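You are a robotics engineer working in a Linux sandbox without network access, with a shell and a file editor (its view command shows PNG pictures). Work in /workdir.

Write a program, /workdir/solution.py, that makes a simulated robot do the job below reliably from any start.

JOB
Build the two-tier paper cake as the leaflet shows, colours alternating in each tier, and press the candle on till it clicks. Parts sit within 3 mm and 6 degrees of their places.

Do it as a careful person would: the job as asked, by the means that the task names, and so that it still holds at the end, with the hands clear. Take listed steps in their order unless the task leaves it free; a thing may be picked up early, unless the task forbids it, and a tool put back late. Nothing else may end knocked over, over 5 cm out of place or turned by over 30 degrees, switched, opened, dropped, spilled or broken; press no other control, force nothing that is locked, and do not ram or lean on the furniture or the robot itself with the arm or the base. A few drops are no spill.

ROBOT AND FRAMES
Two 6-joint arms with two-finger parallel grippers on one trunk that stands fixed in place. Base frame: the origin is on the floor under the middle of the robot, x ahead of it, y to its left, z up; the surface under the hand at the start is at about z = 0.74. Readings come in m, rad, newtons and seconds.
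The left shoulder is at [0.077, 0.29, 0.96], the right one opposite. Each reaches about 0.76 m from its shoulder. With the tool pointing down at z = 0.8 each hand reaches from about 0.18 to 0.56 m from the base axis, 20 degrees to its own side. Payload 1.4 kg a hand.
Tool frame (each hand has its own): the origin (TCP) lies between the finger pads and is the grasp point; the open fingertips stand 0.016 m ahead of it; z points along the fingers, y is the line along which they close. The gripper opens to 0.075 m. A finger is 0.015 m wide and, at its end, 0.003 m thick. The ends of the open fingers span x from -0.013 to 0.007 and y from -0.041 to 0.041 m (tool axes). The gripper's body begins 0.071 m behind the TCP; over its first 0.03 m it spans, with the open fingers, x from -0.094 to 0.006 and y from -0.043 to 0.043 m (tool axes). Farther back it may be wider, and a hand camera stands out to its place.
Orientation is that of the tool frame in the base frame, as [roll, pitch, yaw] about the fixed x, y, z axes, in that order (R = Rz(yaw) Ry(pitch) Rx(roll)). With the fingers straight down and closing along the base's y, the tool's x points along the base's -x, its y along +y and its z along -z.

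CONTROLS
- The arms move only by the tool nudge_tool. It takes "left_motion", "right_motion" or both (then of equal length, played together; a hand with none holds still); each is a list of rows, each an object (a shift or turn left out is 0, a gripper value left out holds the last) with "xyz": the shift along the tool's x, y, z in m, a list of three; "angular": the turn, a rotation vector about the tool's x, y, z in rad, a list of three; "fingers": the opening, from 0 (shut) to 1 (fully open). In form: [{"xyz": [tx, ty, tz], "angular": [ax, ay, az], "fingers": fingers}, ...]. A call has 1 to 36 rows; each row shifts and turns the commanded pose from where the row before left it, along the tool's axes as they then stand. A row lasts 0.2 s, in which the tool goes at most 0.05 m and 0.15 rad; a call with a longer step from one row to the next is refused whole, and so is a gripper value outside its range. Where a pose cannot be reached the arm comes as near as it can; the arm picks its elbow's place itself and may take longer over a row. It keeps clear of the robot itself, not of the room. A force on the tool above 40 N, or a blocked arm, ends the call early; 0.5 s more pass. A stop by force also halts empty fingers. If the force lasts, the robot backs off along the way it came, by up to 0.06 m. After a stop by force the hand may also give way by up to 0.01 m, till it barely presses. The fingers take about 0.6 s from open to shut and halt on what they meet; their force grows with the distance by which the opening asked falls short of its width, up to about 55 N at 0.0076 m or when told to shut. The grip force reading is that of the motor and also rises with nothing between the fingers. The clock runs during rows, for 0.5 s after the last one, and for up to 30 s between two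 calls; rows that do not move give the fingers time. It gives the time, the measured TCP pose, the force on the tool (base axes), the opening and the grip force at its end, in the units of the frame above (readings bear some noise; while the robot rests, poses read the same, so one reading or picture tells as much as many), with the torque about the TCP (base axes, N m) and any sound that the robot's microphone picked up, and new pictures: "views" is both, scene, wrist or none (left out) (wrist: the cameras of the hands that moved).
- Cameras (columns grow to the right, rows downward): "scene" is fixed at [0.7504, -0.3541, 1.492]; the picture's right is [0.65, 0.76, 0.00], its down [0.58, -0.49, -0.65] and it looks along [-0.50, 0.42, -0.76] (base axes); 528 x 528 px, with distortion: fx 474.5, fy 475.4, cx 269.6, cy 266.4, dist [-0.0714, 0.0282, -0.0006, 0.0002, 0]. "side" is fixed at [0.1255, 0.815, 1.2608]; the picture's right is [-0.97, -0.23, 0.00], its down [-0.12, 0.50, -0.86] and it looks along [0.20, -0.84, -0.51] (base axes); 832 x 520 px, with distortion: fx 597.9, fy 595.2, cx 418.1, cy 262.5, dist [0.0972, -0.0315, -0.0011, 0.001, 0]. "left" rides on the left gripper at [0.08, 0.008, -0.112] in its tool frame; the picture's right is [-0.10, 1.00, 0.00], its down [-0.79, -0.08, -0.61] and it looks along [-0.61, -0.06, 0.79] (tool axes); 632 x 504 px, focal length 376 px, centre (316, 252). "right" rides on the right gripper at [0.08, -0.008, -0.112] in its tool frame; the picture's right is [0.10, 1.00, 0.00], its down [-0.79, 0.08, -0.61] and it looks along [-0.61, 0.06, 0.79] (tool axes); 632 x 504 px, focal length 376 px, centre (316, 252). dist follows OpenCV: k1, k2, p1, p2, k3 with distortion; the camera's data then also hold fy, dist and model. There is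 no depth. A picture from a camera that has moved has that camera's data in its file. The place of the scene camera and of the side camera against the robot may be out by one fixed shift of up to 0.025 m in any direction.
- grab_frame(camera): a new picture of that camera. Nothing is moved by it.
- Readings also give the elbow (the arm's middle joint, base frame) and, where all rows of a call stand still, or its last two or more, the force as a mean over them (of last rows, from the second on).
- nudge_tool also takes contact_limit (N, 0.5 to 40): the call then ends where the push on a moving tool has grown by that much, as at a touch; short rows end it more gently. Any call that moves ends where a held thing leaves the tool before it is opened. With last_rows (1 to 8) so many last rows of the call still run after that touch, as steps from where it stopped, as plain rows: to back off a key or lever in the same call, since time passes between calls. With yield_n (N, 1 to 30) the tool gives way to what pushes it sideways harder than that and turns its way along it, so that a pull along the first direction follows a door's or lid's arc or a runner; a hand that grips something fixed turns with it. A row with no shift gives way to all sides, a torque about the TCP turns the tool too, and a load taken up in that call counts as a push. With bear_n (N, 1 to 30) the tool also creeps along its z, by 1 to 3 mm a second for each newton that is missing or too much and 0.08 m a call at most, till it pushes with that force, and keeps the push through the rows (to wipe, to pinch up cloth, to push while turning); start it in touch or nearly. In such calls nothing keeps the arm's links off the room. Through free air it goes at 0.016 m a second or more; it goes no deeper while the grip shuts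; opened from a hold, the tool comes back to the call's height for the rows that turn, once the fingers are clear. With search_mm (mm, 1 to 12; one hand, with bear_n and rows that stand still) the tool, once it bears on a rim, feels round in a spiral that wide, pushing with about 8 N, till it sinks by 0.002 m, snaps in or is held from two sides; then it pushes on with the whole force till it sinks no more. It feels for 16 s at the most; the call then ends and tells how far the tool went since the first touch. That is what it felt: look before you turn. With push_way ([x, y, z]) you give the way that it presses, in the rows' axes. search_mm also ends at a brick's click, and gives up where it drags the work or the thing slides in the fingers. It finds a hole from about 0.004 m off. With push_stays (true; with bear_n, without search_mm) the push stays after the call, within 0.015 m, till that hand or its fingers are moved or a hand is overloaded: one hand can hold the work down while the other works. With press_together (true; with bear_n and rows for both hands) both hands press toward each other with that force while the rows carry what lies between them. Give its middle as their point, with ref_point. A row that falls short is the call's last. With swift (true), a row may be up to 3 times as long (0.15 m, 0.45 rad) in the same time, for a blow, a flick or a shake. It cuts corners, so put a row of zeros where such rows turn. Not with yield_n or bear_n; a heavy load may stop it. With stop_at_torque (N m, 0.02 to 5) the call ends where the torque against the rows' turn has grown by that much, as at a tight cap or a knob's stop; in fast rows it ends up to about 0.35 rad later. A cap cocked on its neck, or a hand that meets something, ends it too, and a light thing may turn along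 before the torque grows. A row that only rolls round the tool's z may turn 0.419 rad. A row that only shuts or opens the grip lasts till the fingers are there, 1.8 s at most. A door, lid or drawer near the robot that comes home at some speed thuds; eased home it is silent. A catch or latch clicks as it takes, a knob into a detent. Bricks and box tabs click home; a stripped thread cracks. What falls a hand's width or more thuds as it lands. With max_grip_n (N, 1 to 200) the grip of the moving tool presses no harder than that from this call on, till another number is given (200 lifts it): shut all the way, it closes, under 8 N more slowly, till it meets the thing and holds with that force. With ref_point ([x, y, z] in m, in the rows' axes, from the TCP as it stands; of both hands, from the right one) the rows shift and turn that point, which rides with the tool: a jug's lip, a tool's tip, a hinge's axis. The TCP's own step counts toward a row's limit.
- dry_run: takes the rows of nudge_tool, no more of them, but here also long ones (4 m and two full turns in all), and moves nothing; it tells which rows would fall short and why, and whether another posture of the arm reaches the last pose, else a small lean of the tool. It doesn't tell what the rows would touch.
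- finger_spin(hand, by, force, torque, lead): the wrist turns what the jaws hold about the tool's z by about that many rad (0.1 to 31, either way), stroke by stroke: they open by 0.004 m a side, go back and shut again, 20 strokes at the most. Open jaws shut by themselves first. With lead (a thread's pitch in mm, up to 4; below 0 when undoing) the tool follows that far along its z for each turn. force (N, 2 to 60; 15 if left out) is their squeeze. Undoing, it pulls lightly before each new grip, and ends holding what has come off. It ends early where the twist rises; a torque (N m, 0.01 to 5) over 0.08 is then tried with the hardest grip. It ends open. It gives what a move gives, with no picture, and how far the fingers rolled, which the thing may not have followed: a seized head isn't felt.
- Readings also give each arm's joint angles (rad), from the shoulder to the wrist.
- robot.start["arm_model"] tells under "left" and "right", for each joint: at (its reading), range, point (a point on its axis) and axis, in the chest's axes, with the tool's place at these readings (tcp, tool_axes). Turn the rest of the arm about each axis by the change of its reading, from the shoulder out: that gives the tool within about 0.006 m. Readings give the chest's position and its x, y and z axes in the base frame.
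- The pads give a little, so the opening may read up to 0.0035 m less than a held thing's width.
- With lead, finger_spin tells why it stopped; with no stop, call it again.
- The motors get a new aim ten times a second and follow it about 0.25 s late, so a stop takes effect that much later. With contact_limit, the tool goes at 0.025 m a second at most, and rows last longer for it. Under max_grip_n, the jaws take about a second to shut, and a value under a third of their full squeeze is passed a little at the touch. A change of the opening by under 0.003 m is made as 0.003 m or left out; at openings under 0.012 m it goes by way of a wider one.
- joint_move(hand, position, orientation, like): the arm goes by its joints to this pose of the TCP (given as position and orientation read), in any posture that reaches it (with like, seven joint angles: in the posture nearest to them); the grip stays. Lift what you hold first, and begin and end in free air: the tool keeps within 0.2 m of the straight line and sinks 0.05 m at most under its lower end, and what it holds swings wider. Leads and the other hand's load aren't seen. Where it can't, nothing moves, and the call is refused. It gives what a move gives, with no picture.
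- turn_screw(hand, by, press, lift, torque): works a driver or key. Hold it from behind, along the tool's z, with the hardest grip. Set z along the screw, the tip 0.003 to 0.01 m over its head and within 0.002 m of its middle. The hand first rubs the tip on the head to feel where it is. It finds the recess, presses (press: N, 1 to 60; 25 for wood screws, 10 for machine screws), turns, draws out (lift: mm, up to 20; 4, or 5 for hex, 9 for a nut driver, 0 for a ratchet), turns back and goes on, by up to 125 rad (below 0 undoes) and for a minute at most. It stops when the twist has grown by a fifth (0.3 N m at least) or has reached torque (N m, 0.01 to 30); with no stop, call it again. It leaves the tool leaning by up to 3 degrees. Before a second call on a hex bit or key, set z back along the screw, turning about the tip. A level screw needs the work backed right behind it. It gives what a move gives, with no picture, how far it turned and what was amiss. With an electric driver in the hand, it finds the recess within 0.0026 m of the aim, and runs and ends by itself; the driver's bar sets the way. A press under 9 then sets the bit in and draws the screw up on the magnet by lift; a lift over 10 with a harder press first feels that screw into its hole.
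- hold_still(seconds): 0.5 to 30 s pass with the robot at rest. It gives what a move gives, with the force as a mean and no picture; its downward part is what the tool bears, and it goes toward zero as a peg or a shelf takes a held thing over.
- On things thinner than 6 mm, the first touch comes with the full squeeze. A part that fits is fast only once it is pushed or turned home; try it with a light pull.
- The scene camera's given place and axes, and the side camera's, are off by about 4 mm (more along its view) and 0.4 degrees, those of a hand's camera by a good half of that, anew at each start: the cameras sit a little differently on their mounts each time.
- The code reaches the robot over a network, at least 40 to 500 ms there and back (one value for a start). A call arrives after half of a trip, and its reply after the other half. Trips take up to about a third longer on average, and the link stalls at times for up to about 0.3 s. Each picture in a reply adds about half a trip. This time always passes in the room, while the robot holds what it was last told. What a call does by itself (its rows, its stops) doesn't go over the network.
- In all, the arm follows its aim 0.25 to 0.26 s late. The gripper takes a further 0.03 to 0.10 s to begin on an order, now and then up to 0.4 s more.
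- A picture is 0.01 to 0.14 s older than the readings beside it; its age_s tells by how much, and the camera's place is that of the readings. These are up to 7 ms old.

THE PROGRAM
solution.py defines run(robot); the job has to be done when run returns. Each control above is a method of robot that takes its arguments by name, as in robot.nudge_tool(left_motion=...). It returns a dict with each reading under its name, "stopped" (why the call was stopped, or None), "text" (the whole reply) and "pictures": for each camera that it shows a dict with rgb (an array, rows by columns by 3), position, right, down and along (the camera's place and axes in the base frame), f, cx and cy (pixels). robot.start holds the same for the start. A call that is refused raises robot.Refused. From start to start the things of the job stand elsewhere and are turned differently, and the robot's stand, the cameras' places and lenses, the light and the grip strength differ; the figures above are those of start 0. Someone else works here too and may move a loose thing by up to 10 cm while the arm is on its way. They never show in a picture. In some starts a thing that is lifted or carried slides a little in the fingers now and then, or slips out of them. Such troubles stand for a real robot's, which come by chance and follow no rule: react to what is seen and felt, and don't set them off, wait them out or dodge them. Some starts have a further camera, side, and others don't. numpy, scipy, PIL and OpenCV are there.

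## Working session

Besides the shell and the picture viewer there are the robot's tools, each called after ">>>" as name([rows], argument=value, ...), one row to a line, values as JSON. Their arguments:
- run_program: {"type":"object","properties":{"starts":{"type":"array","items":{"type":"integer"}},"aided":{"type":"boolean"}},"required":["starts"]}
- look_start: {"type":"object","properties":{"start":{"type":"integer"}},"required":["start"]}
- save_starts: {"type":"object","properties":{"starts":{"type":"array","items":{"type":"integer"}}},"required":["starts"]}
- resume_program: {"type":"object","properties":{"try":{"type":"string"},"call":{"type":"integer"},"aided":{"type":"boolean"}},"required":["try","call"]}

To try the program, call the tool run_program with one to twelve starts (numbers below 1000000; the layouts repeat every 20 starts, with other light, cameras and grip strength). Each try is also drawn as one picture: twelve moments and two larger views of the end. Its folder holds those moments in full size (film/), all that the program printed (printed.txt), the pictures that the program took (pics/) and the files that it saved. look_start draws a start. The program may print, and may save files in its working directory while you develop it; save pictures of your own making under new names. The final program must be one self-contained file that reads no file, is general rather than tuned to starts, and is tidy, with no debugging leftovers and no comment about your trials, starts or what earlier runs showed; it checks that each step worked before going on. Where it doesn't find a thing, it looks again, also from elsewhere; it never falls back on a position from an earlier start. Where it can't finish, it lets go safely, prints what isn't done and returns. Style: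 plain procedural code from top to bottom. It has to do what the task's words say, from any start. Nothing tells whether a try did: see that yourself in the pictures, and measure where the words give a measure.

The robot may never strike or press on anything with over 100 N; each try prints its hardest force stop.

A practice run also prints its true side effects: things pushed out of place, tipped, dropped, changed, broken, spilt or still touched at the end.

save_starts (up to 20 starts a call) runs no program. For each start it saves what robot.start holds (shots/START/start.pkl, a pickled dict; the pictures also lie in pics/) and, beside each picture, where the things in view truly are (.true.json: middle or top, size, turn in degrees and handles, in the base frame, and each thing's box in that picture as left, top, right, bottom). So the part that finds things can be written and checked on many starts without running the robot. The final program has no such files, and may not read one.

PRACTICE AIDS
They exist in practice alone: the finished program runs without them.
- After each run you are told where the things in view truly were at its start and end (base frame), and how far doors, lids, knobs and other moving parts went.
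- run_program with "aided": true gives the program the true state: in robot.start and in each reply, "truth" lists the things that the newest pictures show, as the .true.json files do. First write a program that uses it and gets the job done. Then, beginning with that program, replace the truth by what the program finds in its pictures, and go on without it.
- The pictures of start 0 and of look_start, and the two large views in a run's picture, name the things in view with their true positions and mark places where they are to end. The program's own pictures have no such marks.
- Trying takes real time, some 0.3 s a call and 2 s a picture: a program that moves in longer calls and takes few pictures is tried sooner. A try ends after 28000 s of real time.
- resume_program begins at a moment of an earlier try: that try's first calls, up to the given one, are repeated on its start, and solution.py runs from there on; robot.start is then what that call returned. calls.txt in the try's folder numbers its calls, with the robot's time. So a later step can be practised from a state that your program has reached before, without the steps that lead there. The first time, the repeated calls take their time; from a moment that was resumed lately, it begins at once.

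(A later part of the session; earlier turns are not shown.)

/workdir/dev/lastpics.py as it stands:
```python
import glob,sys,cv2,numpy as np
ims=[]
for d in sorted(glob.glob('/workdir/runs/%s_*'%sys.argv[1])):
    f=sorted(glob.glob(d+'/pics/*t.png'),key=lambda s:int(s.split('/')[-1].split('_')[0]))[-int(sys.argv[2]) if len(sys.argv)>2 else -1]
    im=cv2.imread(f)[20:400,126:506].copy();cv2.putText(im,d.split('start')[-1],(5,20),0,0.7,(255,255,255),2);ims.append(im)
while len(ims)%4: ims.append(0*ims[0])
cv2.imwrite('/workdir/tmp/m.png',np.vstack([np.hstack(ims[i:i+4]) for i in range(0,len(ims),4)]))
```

View /workdir/tmp/m.png

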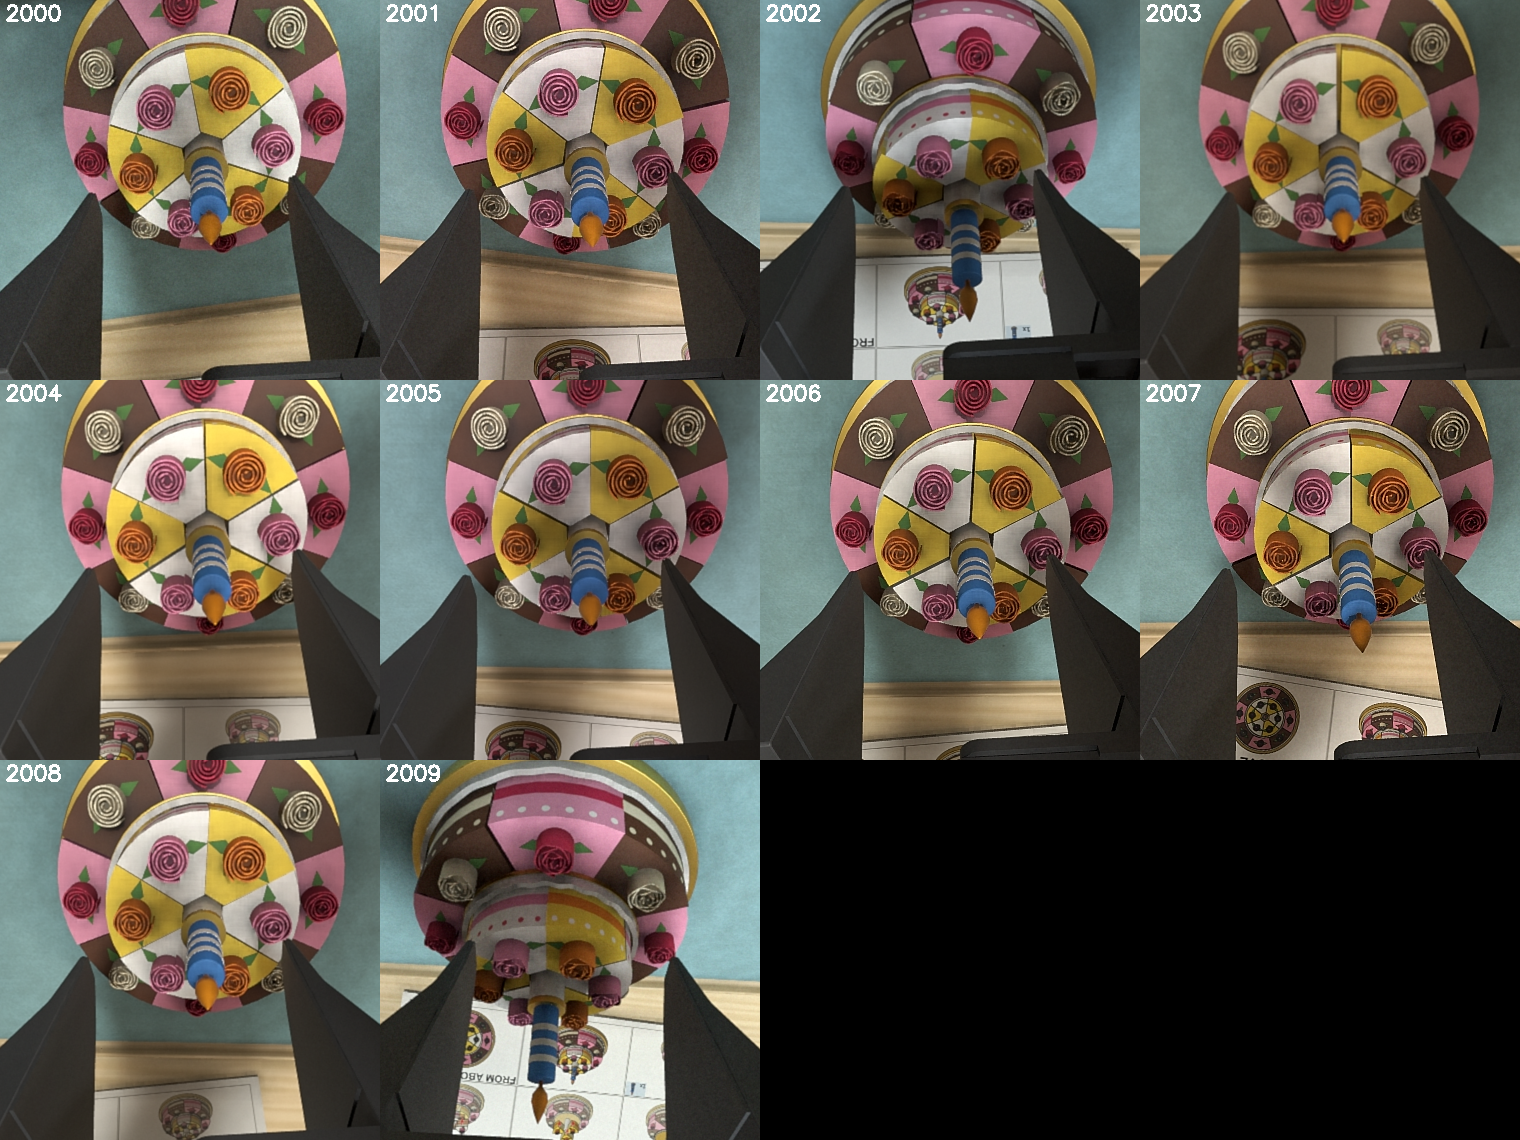

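>>> run_program(starts=[2010,2011,2012,2013,2014,2015,2016,2017,2018,2019])

```text
start 2010: the program ran to its end; ended at 1280 s after 619 calls; force stops 0; side effects: none; picture: runs/056_start2010/film.png
truly, at the start (base frame, m): gold cake drum middle [0.385, 0.097, 0.804], turned -90.0 degrees; large pink cake wedge middle [0.265, 0.265, 0.772], turned 0.0 degrees; large brown cake wedge middle [0.269, 0.345, 0.772], turned 180.0 degrees; large pink cake wedge middle [0.364, 0.345, 0.772], turned 0.0 degrees; large brown cake wedge middle [0.266, 0.425, 0.772], turned 0.0 degrees; large pink cake wedge middle [0.367, 0.425, 0.772], turned 180.0 degrees; large brown cake wedge middle [0.367, 0.265, 0.772], turned 180.0 degrees; large pink cake wedge middle [0.461, 0.264, 0.772], turned 0.0 degrees; large brown cake wedge middle [0.465, 0.344, 0.772], turned 180.0 degrees; small tier board middle [0.432, -0.203, 0.778], turned -90.0 degrees; small yellow cake wedge middle [0.261, -0.075, 0.768], turned 9.0 degrees; small white cake wedge middle [0.261, -0.155, 0.768], turned -7.0 degrees; small yellow cake wedge middle [0.331, -0.075, 0.768], turned -11.0 degrees; small white cake wedge middle [0.261, -0.235, 0.768], turned 6.0 degrees; small yellow cake wedge middle [0.331, -0.236, 0.768], turned 12.0 degrees; small white cake wedge middle [0.331, -0.155, 0.768], turned -4.0 degrees
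truly, at the end (base frame, m): gold cake drum middle [0.385, 0.097, 0.804], turned -90.0 degrees; large pink cake wedge middle [0.384, 0.146, 0.784], turned 90.0 degrees; large brown cake wedge middle [0.349, 0.062, 0.784], turned -135.0 degrees; large pink cake wedge middle [0.384, 0.048, 0.784], turned -91.0 degrees; large brown cake wedge middle [0.42, 0.132, 0.784], turned 45.0 degrees; large pink cake wedge middle [0.335, 0.097, 0.784], turned 180.0 degrees; large brown cake wedge middle [0.419, 0.061, 0.784], turned -46.0 degrees; large pink cake wedge middle [0.434, 0.096, 0.784], turned 0.0 degrees; large brown cake wedge middle [0.349, 0.132, 0.784], turned 135.0 degrees; small tier board middle [0.384, 0.097, 0.823], turned 1.0 degrees; small yellow cake wedge middle [0.412, 0.113, 0.824], turned 29.0 degrees; small white cake wedge middle [0.411, 0.081, 0.824], turned -30.0 degrees; small yellow cake wedge middle [0.384, 0.065, 0.824], turned -91.0 degrees; small white cake wedge middle [0.356, 0.082, 0.824], turned -151.0 degrees; small yellow cake wedge middle [0.357, 0.113, 0.824], turned 149.0 degrees; small white cake wedge middle [0.384, 0.127, 0.824], turned 89.0 degrees
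the white part slipped out of the fingers
The cake is built and the candle has clicked home.

start 2011: the program ran to its end; ended at 1289 s after 668 calls; force stops 0; side effects: none; picture: runs/056_start2011/film.png
truly, at the start (base frame, m): gold cake drum middle [0.326, 0.06, 0.804], turned -88.0 degrees; large pink cake wedge middle [0.2, 0.223, 0.772], turned 2.0 degrees; large brown cake wedge middle [0.2, 0.303, 0.772], turned -178.0 degrees; large pink cake wedge middle [0.294, 0.307, 0.772], turned 2.0 degrees; large brown cake wedge middle [0.193, 0.382, 0.772], turned 2.0 degrees; large pink cake wedge middle [0.294, 0.387, 0.772], turned -178.0 degrees; large brown cake wedge middle [0.301, 0.227, 0.772], turned -178.0 degrees; large pink cake wedge middle [0.396, 0.231, 0.772], turned 2.0 degrees; large brown cake wedge middle [0.396, 0.311, 0.772], turned -178.0 degrees; small tier board middle [0.387, -0.238, 0.778], turned -88.0 degrees; small yellow cake wedge middle [0.211, -0.118, 0.768], turned 11.0 degrees; small white cake wedge middle [0.214, -0.197, 0.768], turned -5.0 degrees; small yellow cake wedge middle [0.281, -0.114, 0.768], turned -9.0 degrees; small white cake wedge middle [0.217, -0.277, 0.768], turned 8.0 degrees; small yellow cake wedge middle [0.287, -0.275, 0.768], turned 14.0 degrees; small white cake wedge middle [0.284, -0.194, 0.768], turned -2.0 degrees
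truly, at the end (base frame, m): gold cake drum middle [0.326, 0.06, 0.804], turned -88.0 degrees; large pink cake wedge middle [0.324, 0.109, 0.784], turned 92.0 degrees; large brown cake wedge middle [0.362, 0.026, 0.784], turned -42.0 degrees; large pink cake wedge middle [0.328, 0.011, 0.784], turned -87.0 degrees; large brown cake wedge middle [0.36, 0.096, 0.784], turned 47.0 degrees; large pink cake wedge middle [0.276, 0.058, 0.784], turned -178.0 degrees; large brown cake wedge middle [0.293, 0.024, 0.784], turned -133.0 degrees; large pink cake wedge middle [0.375, 0.062, 0.784], turned 2.0 degrees; large brown cake wedge middle [0.289, 0.094, 0.784], turned 137.0 degrees; small tier board middle [0.326, 0.06, 0.823], turned -146.0 degrees; small yellow cake wedge middle [0.328, 0.028, 0.824], turned -88.0 degrees; small white cake wedge middle [0.3, 0.044, 0.824], turned -148.0 degrees; small yellow cake wedge middle [0.353, 0.076, 0.824], turned 32.0 degrees; small white cake wedge middle [0.354, 0.046, 0.824], turned -28.0 degrees; small yellow cake wedge middle [0.299, 0.074, 0.824], turned 153.0 degrees; small white cake wedge middle [0.325, 0.091, 0.824], turned 92.0 degrees
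The cake is built and the candle has clicked home.

start 2012: the program ran to its end; ended at 1201 s after 575 calls; force stops 0; side effects: none; picture: runs/056_start2012/film.png
truly, at the start (base frame, m): gold cake drum middle [0.447, 0.093, 0.804], turned -90.0 degrees; large pink cake wedge middle [0.327, 0.261, 0.772], turned 0.0 degrees; large brown cake wedge middle [0.33, 0.341, 0.772], turned -180.0 degrees; large pink cake wedge middle [0.425, 0.341, 0.772], turned 0.0 degrees; large brown cake wedge middle [0.326, 0.421, 0.772], turned 0.0 degrees; large pink cake wedge middle [0.428, 0.421, 0.772], turned -180.0 degrees; large brown cake wedge middle [0.428, 0.261, 0.772], turned -180.0 degrees; large pink cake wedge middle [0.523, 0.261, 0.772], turned 0.0 degrees; large brown cake wedge middle [0.526, 0.341, 0.772], turned -180.0 degrees; small tier board middle [0.519, -0.245, 0.777], turned -32.0 degrees; small yellow cake wedge middle [0.325, -0.08, 0.768], turned 9.0 degrees; small white cake wedge middle [0.325, -0.159, 0.768], turned -7.0 degrees; small yellow cake wedge middle [0.395, -0.078, 0.768], turned -11.0 degrees; small white cake wedge middle [0.326, -0.24, 0.768], turned 6.0 degrees; small yellow cake wedge middle [0.396, -0.24, 0.768], turned 12.0 degrees; small white cake wedge middle [0.395, -0.159, 0.768], turned -4.0 degrees
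truly, at the end (base frame, m): gold cake drum middle [0.447, 0.093, 0.804], turned -90.0 degrees; large pink cake wedge middle [0.447, 0.143, 0.784], turned 91.0 degrees; large brown cake wedge middle [0.482, 0.058, 0.784], turned -44.0 degrees; large pink cake wedge middle [0.447, 0.043, 0.784], turned -89.0 degrees; large brown cake wedge middle [0.413, 0.058, 0.784], turned -134.0 degrees; large pink cake wedge middle [0.398, 0.092, 0.784], turned -179.0 degrees; large brown cake wedge middle [0.411, 0.128, 0.784], turned 136.0 degrees; large pink cake wedge middle [0.497, 0.094, 0.784], turned 1.0 degrees; large brown cake wedge middle [0.481, 0.128, 0.784], turned 46.0 degrees; small tier board middle [0.447, 0.093, 0.823], turned 75.0 degrees; small yellow cake wedge middle [0.448, 0.062, 0.824], turned -89.0 degrees; small white cake wedge middle [0.446, 0.124, 0.824], turned 91.0 degrees; small yellow cake wedge middle [0.476, 0.108, 0.824], turned 30.0 degrees; small white cake wedge middle [0.42, 0.076, 0.824], turned -149.0 degrees; small yellow cake wedge middle [0.419, 0.108, 0.824], turned 151.0 degrees; small white cake wedge middle [0.475, 0.078, 0.824], turned -31.0 degrees
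The cake is built and the candle has clicked home.

start 2013: the program ran to its end; ended at 1880 s after 851 calls; force stops 0; side effects: none; picture: runs/056_start2013/film.png
truly, at the start (base frame, m): gold cake drum middle [0.55, 0.11, 0.804], turned -90.0 degrees; large pink cake wedge middle [0.43, 0.278, 0.772], turned 0.0 degrees; large brown cake wedge middle [0.434, 0.358, 0.772], turned -180.0 degrees; large pink cake wedge middle [0.528, 0.358, 0.772], turned 0.0 degrees; large brown cake wedge middle [0.43, 0.438, 0.772], turned 0.0 degrees; large pink cake wedge middle [0.532, 0.438, 0.772], turned -180.0 degrees; large brown cake wedge middle [0.532, 0.278, 0.772], turned -180.0 degrees; large pink cake wedge middle [0.626, 0.278, 0.772], turned 0.0 degrees; large brown cake wedge middle [0.63, 0.358, 0.772], turned 180.0 degrees; small tier board middle [0.622, -0.194, 0.778], turned 171.0 degrees; small yellow cake wedge middle [0.427, -0.062, 0.768], turned 9.0 degrees; small white cake wedge middle [0.427, -0.142, 0.768], turned -7.0 degrees; small yellow cake wedge middle [0.497, -0.061, 0.768], turned -11.0 degrees; small white cake wedge middle [0.427, -0.222, 0.768], turned 6.0 degrees; small yellow cake wedge middle [0.495, -0.178, 0.768], turned -148.0 degrees; small white cake wedge middle [0.657, -0.073, 0.768], turned 1.0 degrees
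truly, at the end (base frame, m): gold cake drum middle [0.55, 0.11, 0.804], turned -90.0 degrees; large pink cake wedge middle [0.549, 0.161, 0.784], turned 92.0 degrees; large brown cake wedge middle [0.584, 0.146, 0.784], turned 47.0 degrees; large pink cake wedge middle [0.501, 0.11, 0.784], turned -179.0 degrees; large brown cake wedge middle [0.586, 0.075, 0.784], turned -44.0 degrees; large pink cake wedge middle [0.55, 0.06, 0.784], turned -89.0 degrees; large brown cake wedge middle [0.514, 0.145, 0.784], turned 136.0 degrees; large pink cake wedge middle [0.599, 0.111, 0.784], turned 1.0 degrees; large brown cake wedge middle [0.516, 0.074, 0.784], turned -134.0 degrees; small tier board middle [0.55, 0.111, 0.823], turned -174.0 degrees; small yellow cake wedge middle [0.523, 0.127, 0.824], turned 150.0 degrees; small white cake wedge middle [0.578, 0.097, 0.824], turned -29.0 degrees; small yellow cake wedge middle [0.578, 0.128, 0.824], turned 30.0 degrees; small white cake wedge middle [0.523, 0.095, 0.824], turned -150.0 degrees; small yellow cake wedge middle [0.552, 0.079, 0.824], turned -90.0 degrees; small white cake wedge middle [0.55, 0.142, 0.824], turned 90.0 degrees
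The cake is built and the candle has clicked home.

start 2014: the program ran to its end; ended at 1461 s after 667 calls; force stops 0; side effects: none; picture: runs/056_start2014/film.png
truly, at the start (base frame, m): gold cake drum middle [0.505, 0.076, 0.804], turned -90.0 degrees; large pink cake wedge middle [0.386, 0.245, 0.772], turned 0.0 degrees; large brown cake wedge middle [0.39, 0.325, 0.772], turned 180.0 degrees; large pink cake wedge middle [0.485, 0.324, 0.772], turned 0.0 degrees; large brown cake wedge middle [0.387, 0.405, 0.772], turned 0.0 degrees; large pink cake wedge middle [0.488, 0.404, 0.772], turned 180.0 degrees; large brown cake wedge middle [0.488, 0.244, 0.772], turned 180.0 degrees; large pink cake wedge middle [0.582, 0.244, 0.772], turned 0.0 degrees; large brown cake wedge middle [0.586, 0.324, 0.772], turned 180.0 degrees; small tier board middle [0.552, -0.224, 0.778], turned -90.0 degrees; small yellow cake wedge middle [0.381, -0.096, 0.768], turned 9.0 degrees; small white cake wedge middle [0.381, -0.175, 0.768], turned -7.0 degrees; small yellow cake wedge middle [0.451, -0.095, 0.768], turned -11.0 degrees; small white cake wedge middle [0.381, -0.256, 0.768], turned 6.0 degrees; small yellow cake wedge middle [0.451, -0.256, 0.768], turned 12.0 degrees; small white cake wedge middle [0.451, -0.175, 0.768], turned -4.0 degrees
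truly, at the end (base frame, m): gold cake drum middle [0.505, 0.076, 0.804], turned -90.0 degrees; large pink cake wedge middle [0.505, 0.026, 0.784], turned -90.0 degrees; large brown cake wedge middle [0.539, 0.111, 0.784], turned 46.0 degrees; large pink cake wedge middle [0.504, 0.126, 0.784], turned 90.0 degrees; large brown cake wedge middle [0.54, 0.041, 0.784], turned -45.0 degrees; large pink cake wedge middle [0.455, 0.076, 0.784], turned 180.0 degrees; large brown cake wedge middle [0.469, 0.04, 0.784], turned -135.0 degrees; large pink cake wedge middle [0.555, 0.077, 0.784], turned 0.0 degrees; large brown cake wedge middle [0.47, 0.11, 0.784], turned 135.0 degrees; small tier board middle [0.505, 0.077, 0.823], turned -62.0 degrees; small yellow cake wedge middle [0.533, 0.092, 0.824], turned 29.0 degrees; small white cake wedge middle [0.505, 0.108, 0.824], turned 91.0 degrees; small yellow cake wedge middle [0.505, 0.044, 0.824], turned -91.0 degrees; small white cake wedge middle [0.478, 0.06, 0.824], turned -151.0 degrees; small yellow cake wedge middle [0.478, 0.093, 0.824], turned 150.0 degrees; small white cake wedge middle [0.532, 0.059, 0.824], turned -32.0 degrees
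the pink part slipped out of the fingers
the brown part slipped out of the fingers
The cake is built and the candle has clicked home.

start 2015: the program ran to its end; ended at 1318 s after 579 calls; force stops 0; side effects: none; picture: runs/056_start2015/film.png
truly, at the start (base frame, m): gold cake drum middle [0.493, 0.063, 0.804], turned -90.0 degrees; large pink cake wedge middle [0.375, 0.232, 0.772], turned 0.0 degrees; large brown cake wedge middle [0.379, 0.312, 0.772], turned 180.0 degrees; large pink cake wedge middle [0.473, 0.311, 0.772], turned 0.0 degrees; large brown cake wedge middle [0.376, 0.392, 0.772], turned 0.0 degrees; large pink cake wedge middle [0.477, 0.391, 0.772], turned 180.0 degrees; large brown cake wedge middle [0.476, 0.231, 0.772], turned 180.0 degrees; large pink cake wedge middle [0.571, 0.23, 0.772], turned 0.0 degrees; large brown cake wedge middle [0.575, 0.31, 0.772], turned 180.0 degrees; small tier board middle [0.559, -0.225, 0.778], turned -71.0 degrees; small yellow cake wedge middle [0.369, -0.109, 0.768], turned 9.0 degrees; small white cake wedge middle [0.368, -0.188, 0.768], turned -7.0 degrees; small yellow cake wedge middle [0.439, -0.108, 0.768], turned -11.0 degrees; small white cake wedge middle [0.367, -0.269, 0.768], turned 6.0 degrees; small yellow cake wedge middle [0.437, -0.27, 0.768], turned 12.0 degrees; small white cake wedge middle [0.438, -0.189, 0.768], turned -4.0 degrees
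truly, at the end (base frame, m): gold cake drum middle [0.493, 0.063, 0.804], turned -91.0 degrees; large pink cake wedge middle [0.493, 0.112, 0.784], turned 90.0 degrees; large brown cake wedge middle [0.528, 0.098, 0.784], turned 45.0 degrees; large pink cake wedge middle [0.444, 0.063, 0.784], turned -180.0 degrees; large brown cake wedge middle [0.527, 0.028, 0.784], turned -45.0 degrees; large pink cake wedge middle [0.493, 0.013, 0.784], turned -90.0 degrees; large brown cake wedge middle [0.458, 0.099, 0.784], turned 135.0 degrees; large pink cake wedge middle [0.542, 0.062, 0.784], turned 0.0 degrees; large brown cake wedge middle [0.457, 0.027, 0.784], turned -135.0 degrees; small tier board middle [0.493, 0.063, 0.823], turned -26.0 degrees; small yellow cake wedge middle [0.521, 0.078, 0.824], turned 29.0 degrees; small white cake wedge middle [0.493, 0.094, 0.824], turned 90.0 degrees; small yellow cake wedge middle [0.493, 0.032, 0.824], turned -89.0 degrees; small white cake wedge middle [0.466, 0.046, 0.824], turned -149.0 degrees; small yellow cake wedge middle [0.465, 0.079, 0.824], turned 151.0 degrees; small white cake wedge middle [0.521, 0.046, 0.824], turned -29.0 degrees
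The cake is built and the candle has clicked home.

start 2016: the program ran to its end; ended at 1043 s after 583 calls; force stops 0; side effects: none; picture: runs/056_start2016/film.png
truly, at the start (base frame, m): gold cake drum middle [0.391, 0.13, 0.804], turned -90.0 degrees; large pink cake wedge middle [0.271, 0.297, 0.772], turned 0.0 degrees; large brown cake wedge middle [0.273, 0.377, 0.772], turned -180.0 degrees; large pink cake wedge middle [0.368, 0.378, 0.772], turned 0.0 degrees; large brown cake wedge middle [0.27, 0.457, 0.772], turned 0.0 degrees; large pink cake wedge middle [0.371, 0.458, 0.772], turned -180.0 degrees; large brown cake wedge middle [0.372, 0.298, 0.772], turned -180.0 degrees; large pink cake wedge middle [0.467, 0.299, 0.772], turned 0.0 degrees; large brown cake wedge middle [0.469, 0.379, 0.772], turned -180.0 degrees; small tier board middle [0.44, -0.134, 0.778], turned 88.0 degrees; small yellow cake wedge middle [0.27, -0.043, 0.768], turned 9.0 degrees; small white cake wedge middle [0.27, -0.122, 0.768], turned -7.0 degrees; small yellow cake wedge middle [0.34, -0.042, 0.768], turned -11.0 degrees; small white cake wedge middle [0.271, -0.203, 0.768], turned 6.0 degrees; small yellow cake wedge middle [0.341, -0.203, 0.768], turned 12.0 degrees; small white cake wedge middle [0.34, -0.122, 0.768], turned -4.0 degrees
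truly, at the end (base frame, m): gold cake drum middle [0.391, 0.13, 0.804], turned -90.0 degrees; large pink cake wedge middle [0.392, 0.08, 0.784], turned -90.0 degrees; large brown cake wedge middle [0.357, 0.094, 0.784], turned -134.0 degrees; large pink cake wedge middle [0.441, 0.13, 0.784], turned 0.0 degrees; large brown cake wedge middle [0.426, 0.095, 0.784], turned -45.0 degrees; large pink cake wedge middle [0.341, 0.13, 0.784], turned -180.0 degrees; large brown cake wedge middle [0.356, 0.165, 0.784], turned 136.0 degrees; large pink cake wedge middle [0.391, 0.179, 0.784], turned 91.0 degrees; large brown cake wedge middle [0.425, 0.165, 0.784], turned 45.0 degrees; small tier board middle [0.391, 0.13, 0.823], turned 58.0 degrees; small yellow cake wedge middle [0.363, 0.146, 0.824], turned 149.0 degrees; small white cake wedge middle [0.391, 0.161, 0.824], turned 89.0 degrees; small yellow cake wedge middle [0.418, 0.146, 0.824], turned 29.0 degrees; small white cake wedge middle [0.365, 0.114, 0.824], turned -150.0 degrees; small yellow cake wedge middle [0.39, 0.098, 0.824], turned -90.0 degrees; small white cake wedge middle [0.418, 0.115, 0.824], turned -31.0 degrees
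The cake is built and the candle has clicked home.

start 2017: the program ran to its end; ended at 957 s after 500 calls; force stops 0; side effects: none; picture: runs/056_start2017/film.png
truly, at the start (base frame, m): gold cake drum middle [0.4, 0.119, 0.804], turned -92.0 degrees; large pink cake wedge middle [0.285, 0.291, 0.772], turned -2.0 degrees; large brown cake wedge middle [0.291, 0.371, 0.772], turned 178.0 degrees; large pink cake wedge middle [0.386, 0.368, 0.772], turned -2.0 degrees; large brown cake wedge middle [0.29, 0.451, 0.772], turned -2.0 degrees; large pink cake wedge middle [0.392, 0.448, 0.772], turned 178.0 degrees; large brown cake wedge middle [0.387, 0.288, 0.772], turned 178.0 degrees; large pink cake wedge middle [0.481, 0.285, 0.772], turned -2.0 degrees; large brown cake wedge middle [0.487, 0.365, 0.772], turned 178.0 degrees; small tier board middle [0.465, -0.207, 0.778], turned 68.0 degrees; small yellow cake wedge middle [0.271, -0.049, 0.768], turned 7.0 degrees; small white cake wedge middle [0.269, -0.128, 0.768], turned -9.0 degrees; small yellow cake wedge middle [0.341, -0.05, 0.768], turned -13.0 degrees; small white cake wedge middle [0.266, -0.209, 0.768], turned 4.0 degrees; small yellow cake wedge middle [0.336, -0.211, 0.768], turned 10.0 degrees; small white cake wedge middle [0.339, -0.131, 0.768], turned -6.0 degrees
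truly, at the end (base frame, m): gold cake drum middle [0.4, 0.119, 0.804], turned -92.0 degrees; large pink cake wedge middle [0.398, 0.07, 0.784], turned -92.0 degrees; large brown cake wedge middle [0.366, 0.155, 0.784], turned 133.0 degrees; large pink cake wedge middle [0.449, 0.117, 0.784], turned -2.0 degrees; large brown cake wedge middle [0.363, 0.086, 0.784], turned -136.0 degrees; large pink cake wedge middle [0.35, 0.121, 0.784], turned 179.0 degrees; large brown cake wedge middle [0.433, 0.083, 0.784], turned -48.0 degrees; large pink cake wedge middle [0.401, 0.168, 0.784], turned 88.0 degrees; large brown cake wedge middle [0.435, 0.153, 0.784], turned 43.0 degrees; small tier board middle [0.399, 0.12, 0.823], turned 158.0 degrees; small yellow cake wedge middle [0.372, 0.137, 0.824], turned 147.0 degrees; small white cake wedge middle [0.4, 0.15, 0.824], turned 87.0 degrees; small yellow cake wedge middle [0.427, 0.134, 0.824], turned 28.0 degrees; small white cake wedge middle [0.373, 0.105, 0.824], turned -152.0 degrees; small yellow cake wedge middle [0.398, 0.087, 0.824], turned -92.0 degrees; small white cake wedge middle [0.425, 0.103, 0.824], turned -34.0 degrees
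The cake is built and the candle has clicked home.

start 2018: the program ran to its end; ended at 1304 s after 618 calls; force stops 0; side effects: none; picture: runs/056_start2018/film.png
truly, at the start (base frame, m): gold cake drum middle [0.388, 0.093, 0.804], turned -88.0 degrees; large pink cake wedge middle [0.261, 0.256, 0.772], turned 2.0 degrees; large brown cake wedge middle [0.261, 0.336, 0.772], turned -178.0 degrees; large pink cake wedge middle [0.356, 0.34, 0.772], turned 2.0 degrees; large brown cake wedge middle [0.255, 0.416, 0.772], turned 2.0 degrees; large pink cake wedge middle [0.356, 0.42, 0.772], turned -178.0 degrees; large brown cake wedge middle [0.363, 0.261, 0.772], turned -178.0 degrees; large pink cake wedge middle [0.457, 0.265, 0.772], turned 2.0 degrees; large brown cake wedge middle [0.457, 0.345, 0.772], turned -178.0 degrees; small tier board middle [0.449, -0.204, 0.778], turned -88.0 degrees; small yellow cake wedge middle [0.273, -0.084, 0.768], turned 11.0 degrees; small white cake wedge middle [0.276, -0.163, 0.768], turned -5.0 degrees; small yellow cake wedge middle [0.343, -0.08, 0.768], turned -9.0 degrees; small white cake wedge middle [0.279, -0.244, 0.768], turned 8.0 degrees; small yellow cake wedge middle [0.349, -0.241, 0.768], turned 14.0 degrees; small white cake wedge middle [0.346, -0.16, 0.768], turned -2.0 degrees
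truly, at the end (base frame, m): gold cake drum middle [0.388, 0.093, 0.804], turned -88.0 degrees; large pink cake wedge middle [0.385, 0.142, 0.784], turned 94.0 degrees; large brown cake wedge middle [0.351, 0.126, 0.784], turned 139.0 degrees; large pink cake wedge middle [0.437, 0.096, 0.784], turned 3.0 degrees; large brown cake wedge middle [0.42, 0.131, 0.784], turned 49.0 degrees; large pink cake wedge middle [0.338, 0.091, 0.784], turned -177.0 degrees; large brown cake wedge middle [0.424, 0.06, 0.784], turned -42.0 degrees; large pink cake wedge middle [0.39, 0.044, 0.784], turned -87.0 degrees; large brown cake wedge middle [0.353, 0.057, 0.784], turned -132.0 degrees; small tier board middle [0.387, 0.093, 0.823], turned -13.0 degrees; small yellow cake wedge middle [0.388, 0.061, 0.824], turned -87.0 degrees; small white cake wedge middle [0.385, 0.125, 0.824], turned 92.0 degrees; small yellow cake wedge middle [0.413, 0.11, 0.824], turned 33.0 degrees; small white cake wedge middle [0.361, 0.076, 0.824], turned -147.0 degrees; small yellow cake wedge middle [0.359, 0.108, 0.824], turned 152.0 degrees; small white cake wedge middle [0.415, 0.08, 0.824], turned -27.0 degrees
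The cake is built and the candle has clicked home.

start 2019: the program ran to its end; ended at 1178 s after 642 calls; force stops 0; side effects: none; picture: runs/056_start2019/film.png
truly, at the start (base frame, m): gold cake drum middle [0.512, 0.069, 0.804], turned 102.0 degrees; large pink cake wedge middle [0.436, 0.242, 0.772], turned -2.0 degrees; large brown cake wedge middle [0.442, 0.321, 0.772], turned 178.0 degrees; large pink cake wedge middle [0.537, 0.318, 0.772], turned -2.0 degrees; large brown cake wedge middle [0.442, 0.401, 0.772], turned -2.0 degrees; large pink cake wedge middle [0.543, 0.398, 0.772], turned 178.0 degrees; large brown cake wedge middle [0.537, 0.238, 0.772], turned 178.0 degrees; large pink cake wedge middle [0.632, 0.235, 0.772], turned -2.0 degrees; large brown cake wedge middle [0.638, 0.314, 0.772], turned 178.0 degrees; small tier board middle [0.587, -0.232, 0.778], turned -92.0 degrees; small yellow cake wedge middle [0.42, -0.099, 0.768], turned 7.0 degrees; small white cake wedge middle [0.418, -0.178, 0.768], turned -9.0 degrees; small yellow cake wedge middle [0.49, -0.1, 0.768], turned -13.0 degrees; small white cake wedge middle [0.415, -0.258, 0.768], turned 4.0 degrees; small yellow cake wedge middle [0.485, -0.261, 0.768], turned 10.0 degrees; small white cake wedge middle [0.487, -0.18, 0.768], turned -6.0 degrees
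truly, at the end (base frame, m): gold cake drum middle [0.512, 0.069, 0.804], turned 102.0 degrees; large pink cake wedge middle [0.513, 0.118, 0.784], turned 89.0 degrees; large brown cake wedge middle [0.547, 0.103, 0.784], turned 44.0 degrees; large pink cake wedge middle [0.511, 0.019, 0.784], turned -92.0 degrees; large brown cake wedge middle [0.546, 0.033, 0.784], turned -47.0 degrees; large pink cake wedge middle [0.463, 0.07, 0.784], turned 178.0 degrees; large brown cake wedge middle [0.478, 0.106, 0.784], turned 134.0 degrees; large pink cake wedge middle [0.562, 0.069, 0.784], turned -1.0 degrees; large brown cake wedge middle [0.476, 0.034, 0.784], turned -137.0 degrees; small tier board middle [0.512, 0.069, 0.823], turned -64.0 degrees; small yellow cake wedge middle [0.54, 0.083, 0.824], turned 29.0 degrees; small white cake wedge middle [0.514, 0.099, 0.824], turned 88.0 degrees; small yellow cake wedge middle [0.51, 0.037, 0.824], turned -91.0 degrees; small white cake wedge middle [0.484, 0.053, 0.824], turned -151.0 degrees; small yellow cake wedge middle [0.485, 0.085, 0.824], turned 149.0 degrees; small white cake wedge middle [0.538, 0.053, 0.824], turned -32.0 degrees
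The cake is built and the candle has clicked home.
```

```bash
cd /workdir && cmp solution.py good/solution_055.py && echo same && python3 dev/lastpics.py 056; python3 dev/measure.py <<E
2010 385 97; 384 146 90 349 62 -135 384 48 -91 420 132 45 335 97 180 419 61 -46 434 96 0 349 132 135; 412 113 29 411 81 -30 384 65 -91 356 82 -151 357 113 149 384 127 89
2011 326 60; 324 109 92 362 26 -42 328 11 -87 360 96 47 276 58 -178 293 24 -133 375 62 2 289 94 137; 328 28 -88 300 44 -148 353 76 32 354 46 -28 299 74 153 325 91 92
2012 447 93; 447 143 91 482 58 -44 447 43 -89 413 58 -134 398 92 -179 411 128 136 497 94 1 481 128 46; 448 62 -89 446 124 91 476 108 30 420 76 -149 419 108 151 475 78 -31
2013 550 110; 549 161 92 584 146 47 501 110 -179 586 75 -44 550 60 -89 514 145 136 599 111 1 516 74 -134; 523 127 150 578 97 -29 578 128 30 523 95 -150 552 79 -90 550 142 90
2014 505 76; 505 26 -90 539 111 46 504 126 90 540 41 -45 455 76 180 469 40 -135 555 77 0 470 110 135; 533 92 29 505 108 91 505 44 -91 478 60 -151 478 93 150 532 59 -32
2015 493 63; 493 112 90 528 98 45 444 63 -180 527 28 -45 493 13 -90 458 99 135 542 62 0 457 27 -135; 521 78 29 493 94 90 493 32 -89 466 46 -149 465 79 151 521 46 -29
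2016 391 130; 392 80 -90 357 94 -134 441 130 0 426 95 -45 341 130 -180 356 165 136 391 179 91 425 165 45; 363 146 149 391 161 89 418 146 29 365 114 -150 390 98 -90 418 115 -31
2017 400 119; 398 70 -92 366 155 133 449 117 -2 363 86 -136 350 121 179 433 83 -48 401 168 88 435 153 43; 372 137 147 400 150 87 427 134 28 373 105 -152 398 87 -92 425 103 -34
2018 388 93; 385 142 94 351 126 139 437 96 3 420 131 49 338 91 -177 424 60 -42 390 44 -87 353 57 -132; 388 61 -87 385 125 92 413 110 33 361 76 -147 359 108 152 415 80 -27
2019 512 69; 513 118 89 547 103 44 511 19 -92 546 33 -47 463 70 178 478 106 134 562 69 -1 476 34 -137; 540 83 29 514 99 88 510 37 -91 484 53 -151 485 85 149 538 53 -32
E
cat dev/measure.py
```

```text
same
2010  seats 8/8 max 1.4 mm 0.6 deg  seats 6/6 max 2.1 mm 0.5 deg  twist -0.2
2011  seats 8/8 max 0.8 mm 0.8 deg  seats 6/6 max 1.3 mm 0.7 deg  twist 0.1
2012  seats 8/8 max 0.7 mm 0.4 deg  seats 6/6 max 2.3 mm 2.2 deg  twist 0.6
2013  seats 8/8 max 1.5 mm 1.1 deg  seats 6/6 max 2.2 mm 1.4 deg  twist 0.5
2014  seats 8/8 max 1.5 mm 0.5 deg  seats 6/6 max 0.9 mm 1.7 deg  twist -1.2
2015  seats 8/8 max 1.4 mm 0.4 deg  seats 6/6 max 1.3 mm 1.1 deg  twist 0.2
2016  seats 8/8 max 1.0 mm 0.5 deg  seats 6/6 max 1.4 mm 1.3 deg  twist -0.2
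2017  seats 8/8 max 1.3 mm 1.0 deg  seats 6/6 max 2.0 mm 1.9 deg  twist -0.0
2018  seats 8/8 max 1.9 mm 1.1 deg  seats 6/6 max 1.8 mm 1.1 deg  twist 0.2
2019  seats 8/8 max 1.3 mm 0.9 deg  seats 6/6 max 1.8 mm 1.2 deg  twist -1.1
import sys,numpy as np
wrap=lambda a,p=360:(a+p/2)%p-p/2
for l in sys.stdin:
    v=np.array(l.replace(';',' ').split(),float);c=v[1:3];out='%d'%v[0];ph=[]
    for W,n,r in ((v[3:27].reshape(8,3),8,49.5),(v[27:].reshape(6,3),6,31.7)):
        p=W[:,:2]-c;a=np.degrees(np.arctan2(p[:,1],p[:,0]));b=a-(np.arange(n)%2)*360/n
        f=np.degrees(np.angle(np.exp(1j*np.radians(b)*n/2).sum()))/(n/2);s=a-wrap(b-f,720/n);ph.append(f)
        e=np.linalg.norm(p-r*np.c_[np.cos(np.radians(s)),np.sin(np.radians(s))],axis=1)
        out+='  seats %d/%d max %.1f mm %.1f deg'%(len(set(np.rint((s-f)*n/360).astype(int)%n)),n,e.max(),abs(wrap(W[:,2]-s)).max())
    print(out,' twist %.1f'%wrap(ph[1]-ph[0],30))
```

View /workdir/tmp/m.png

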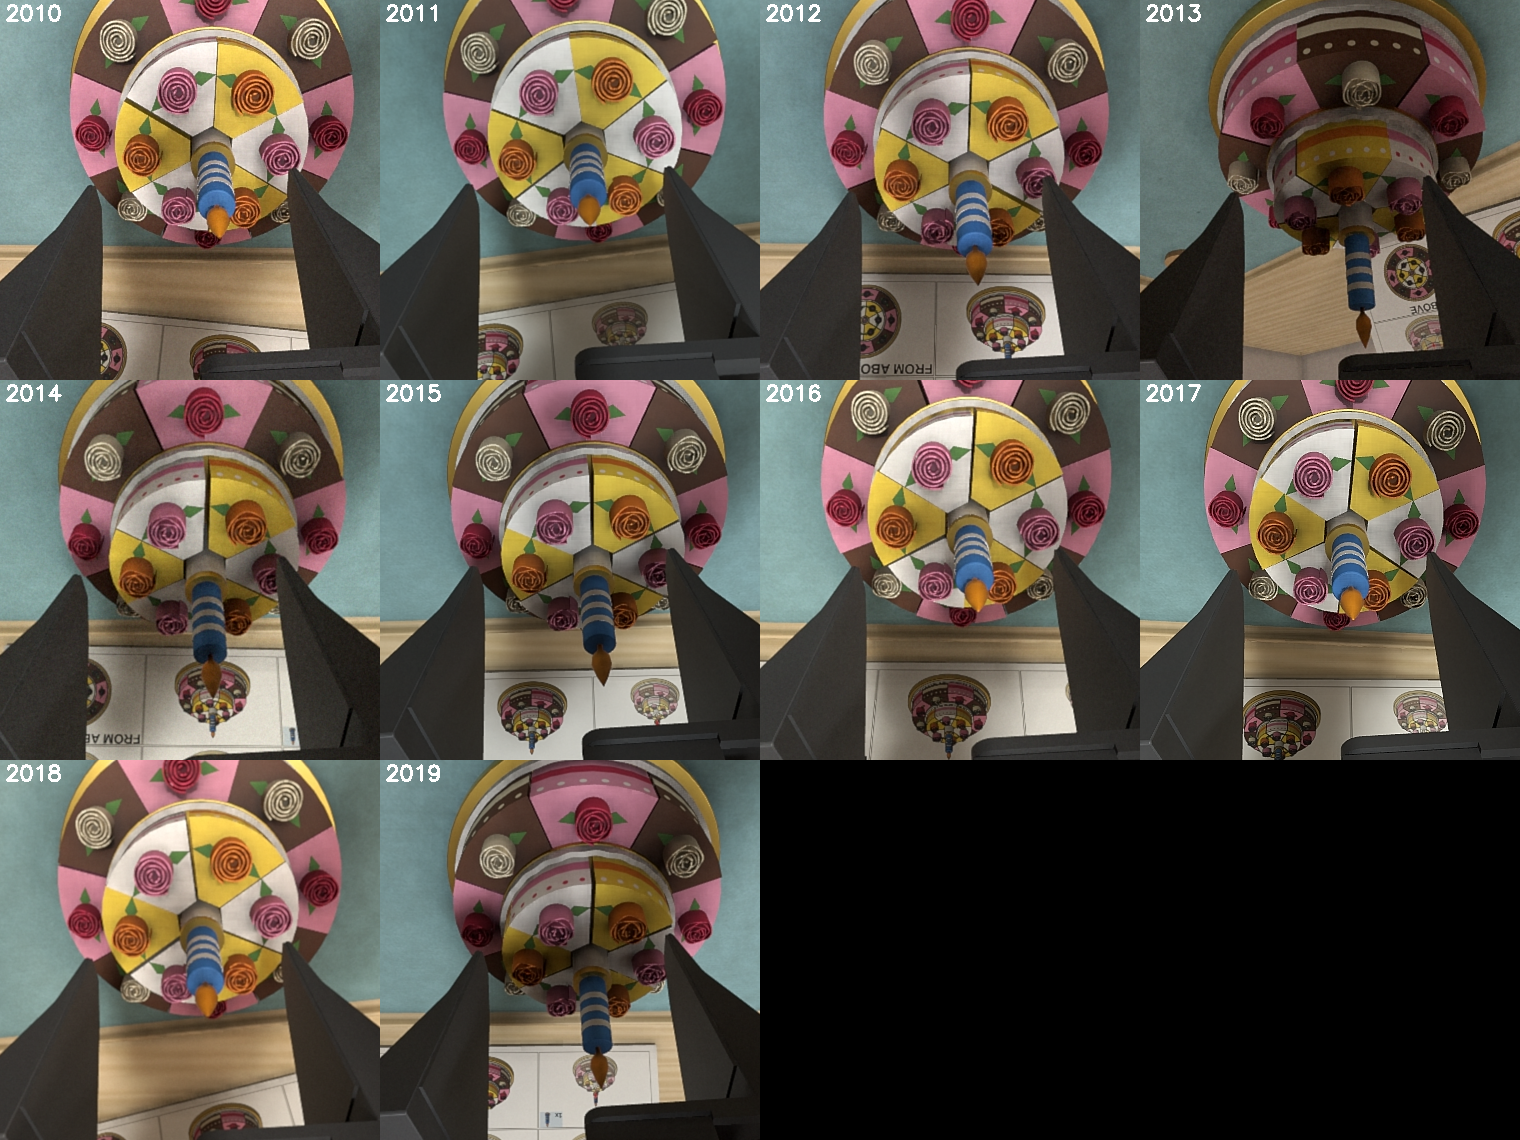

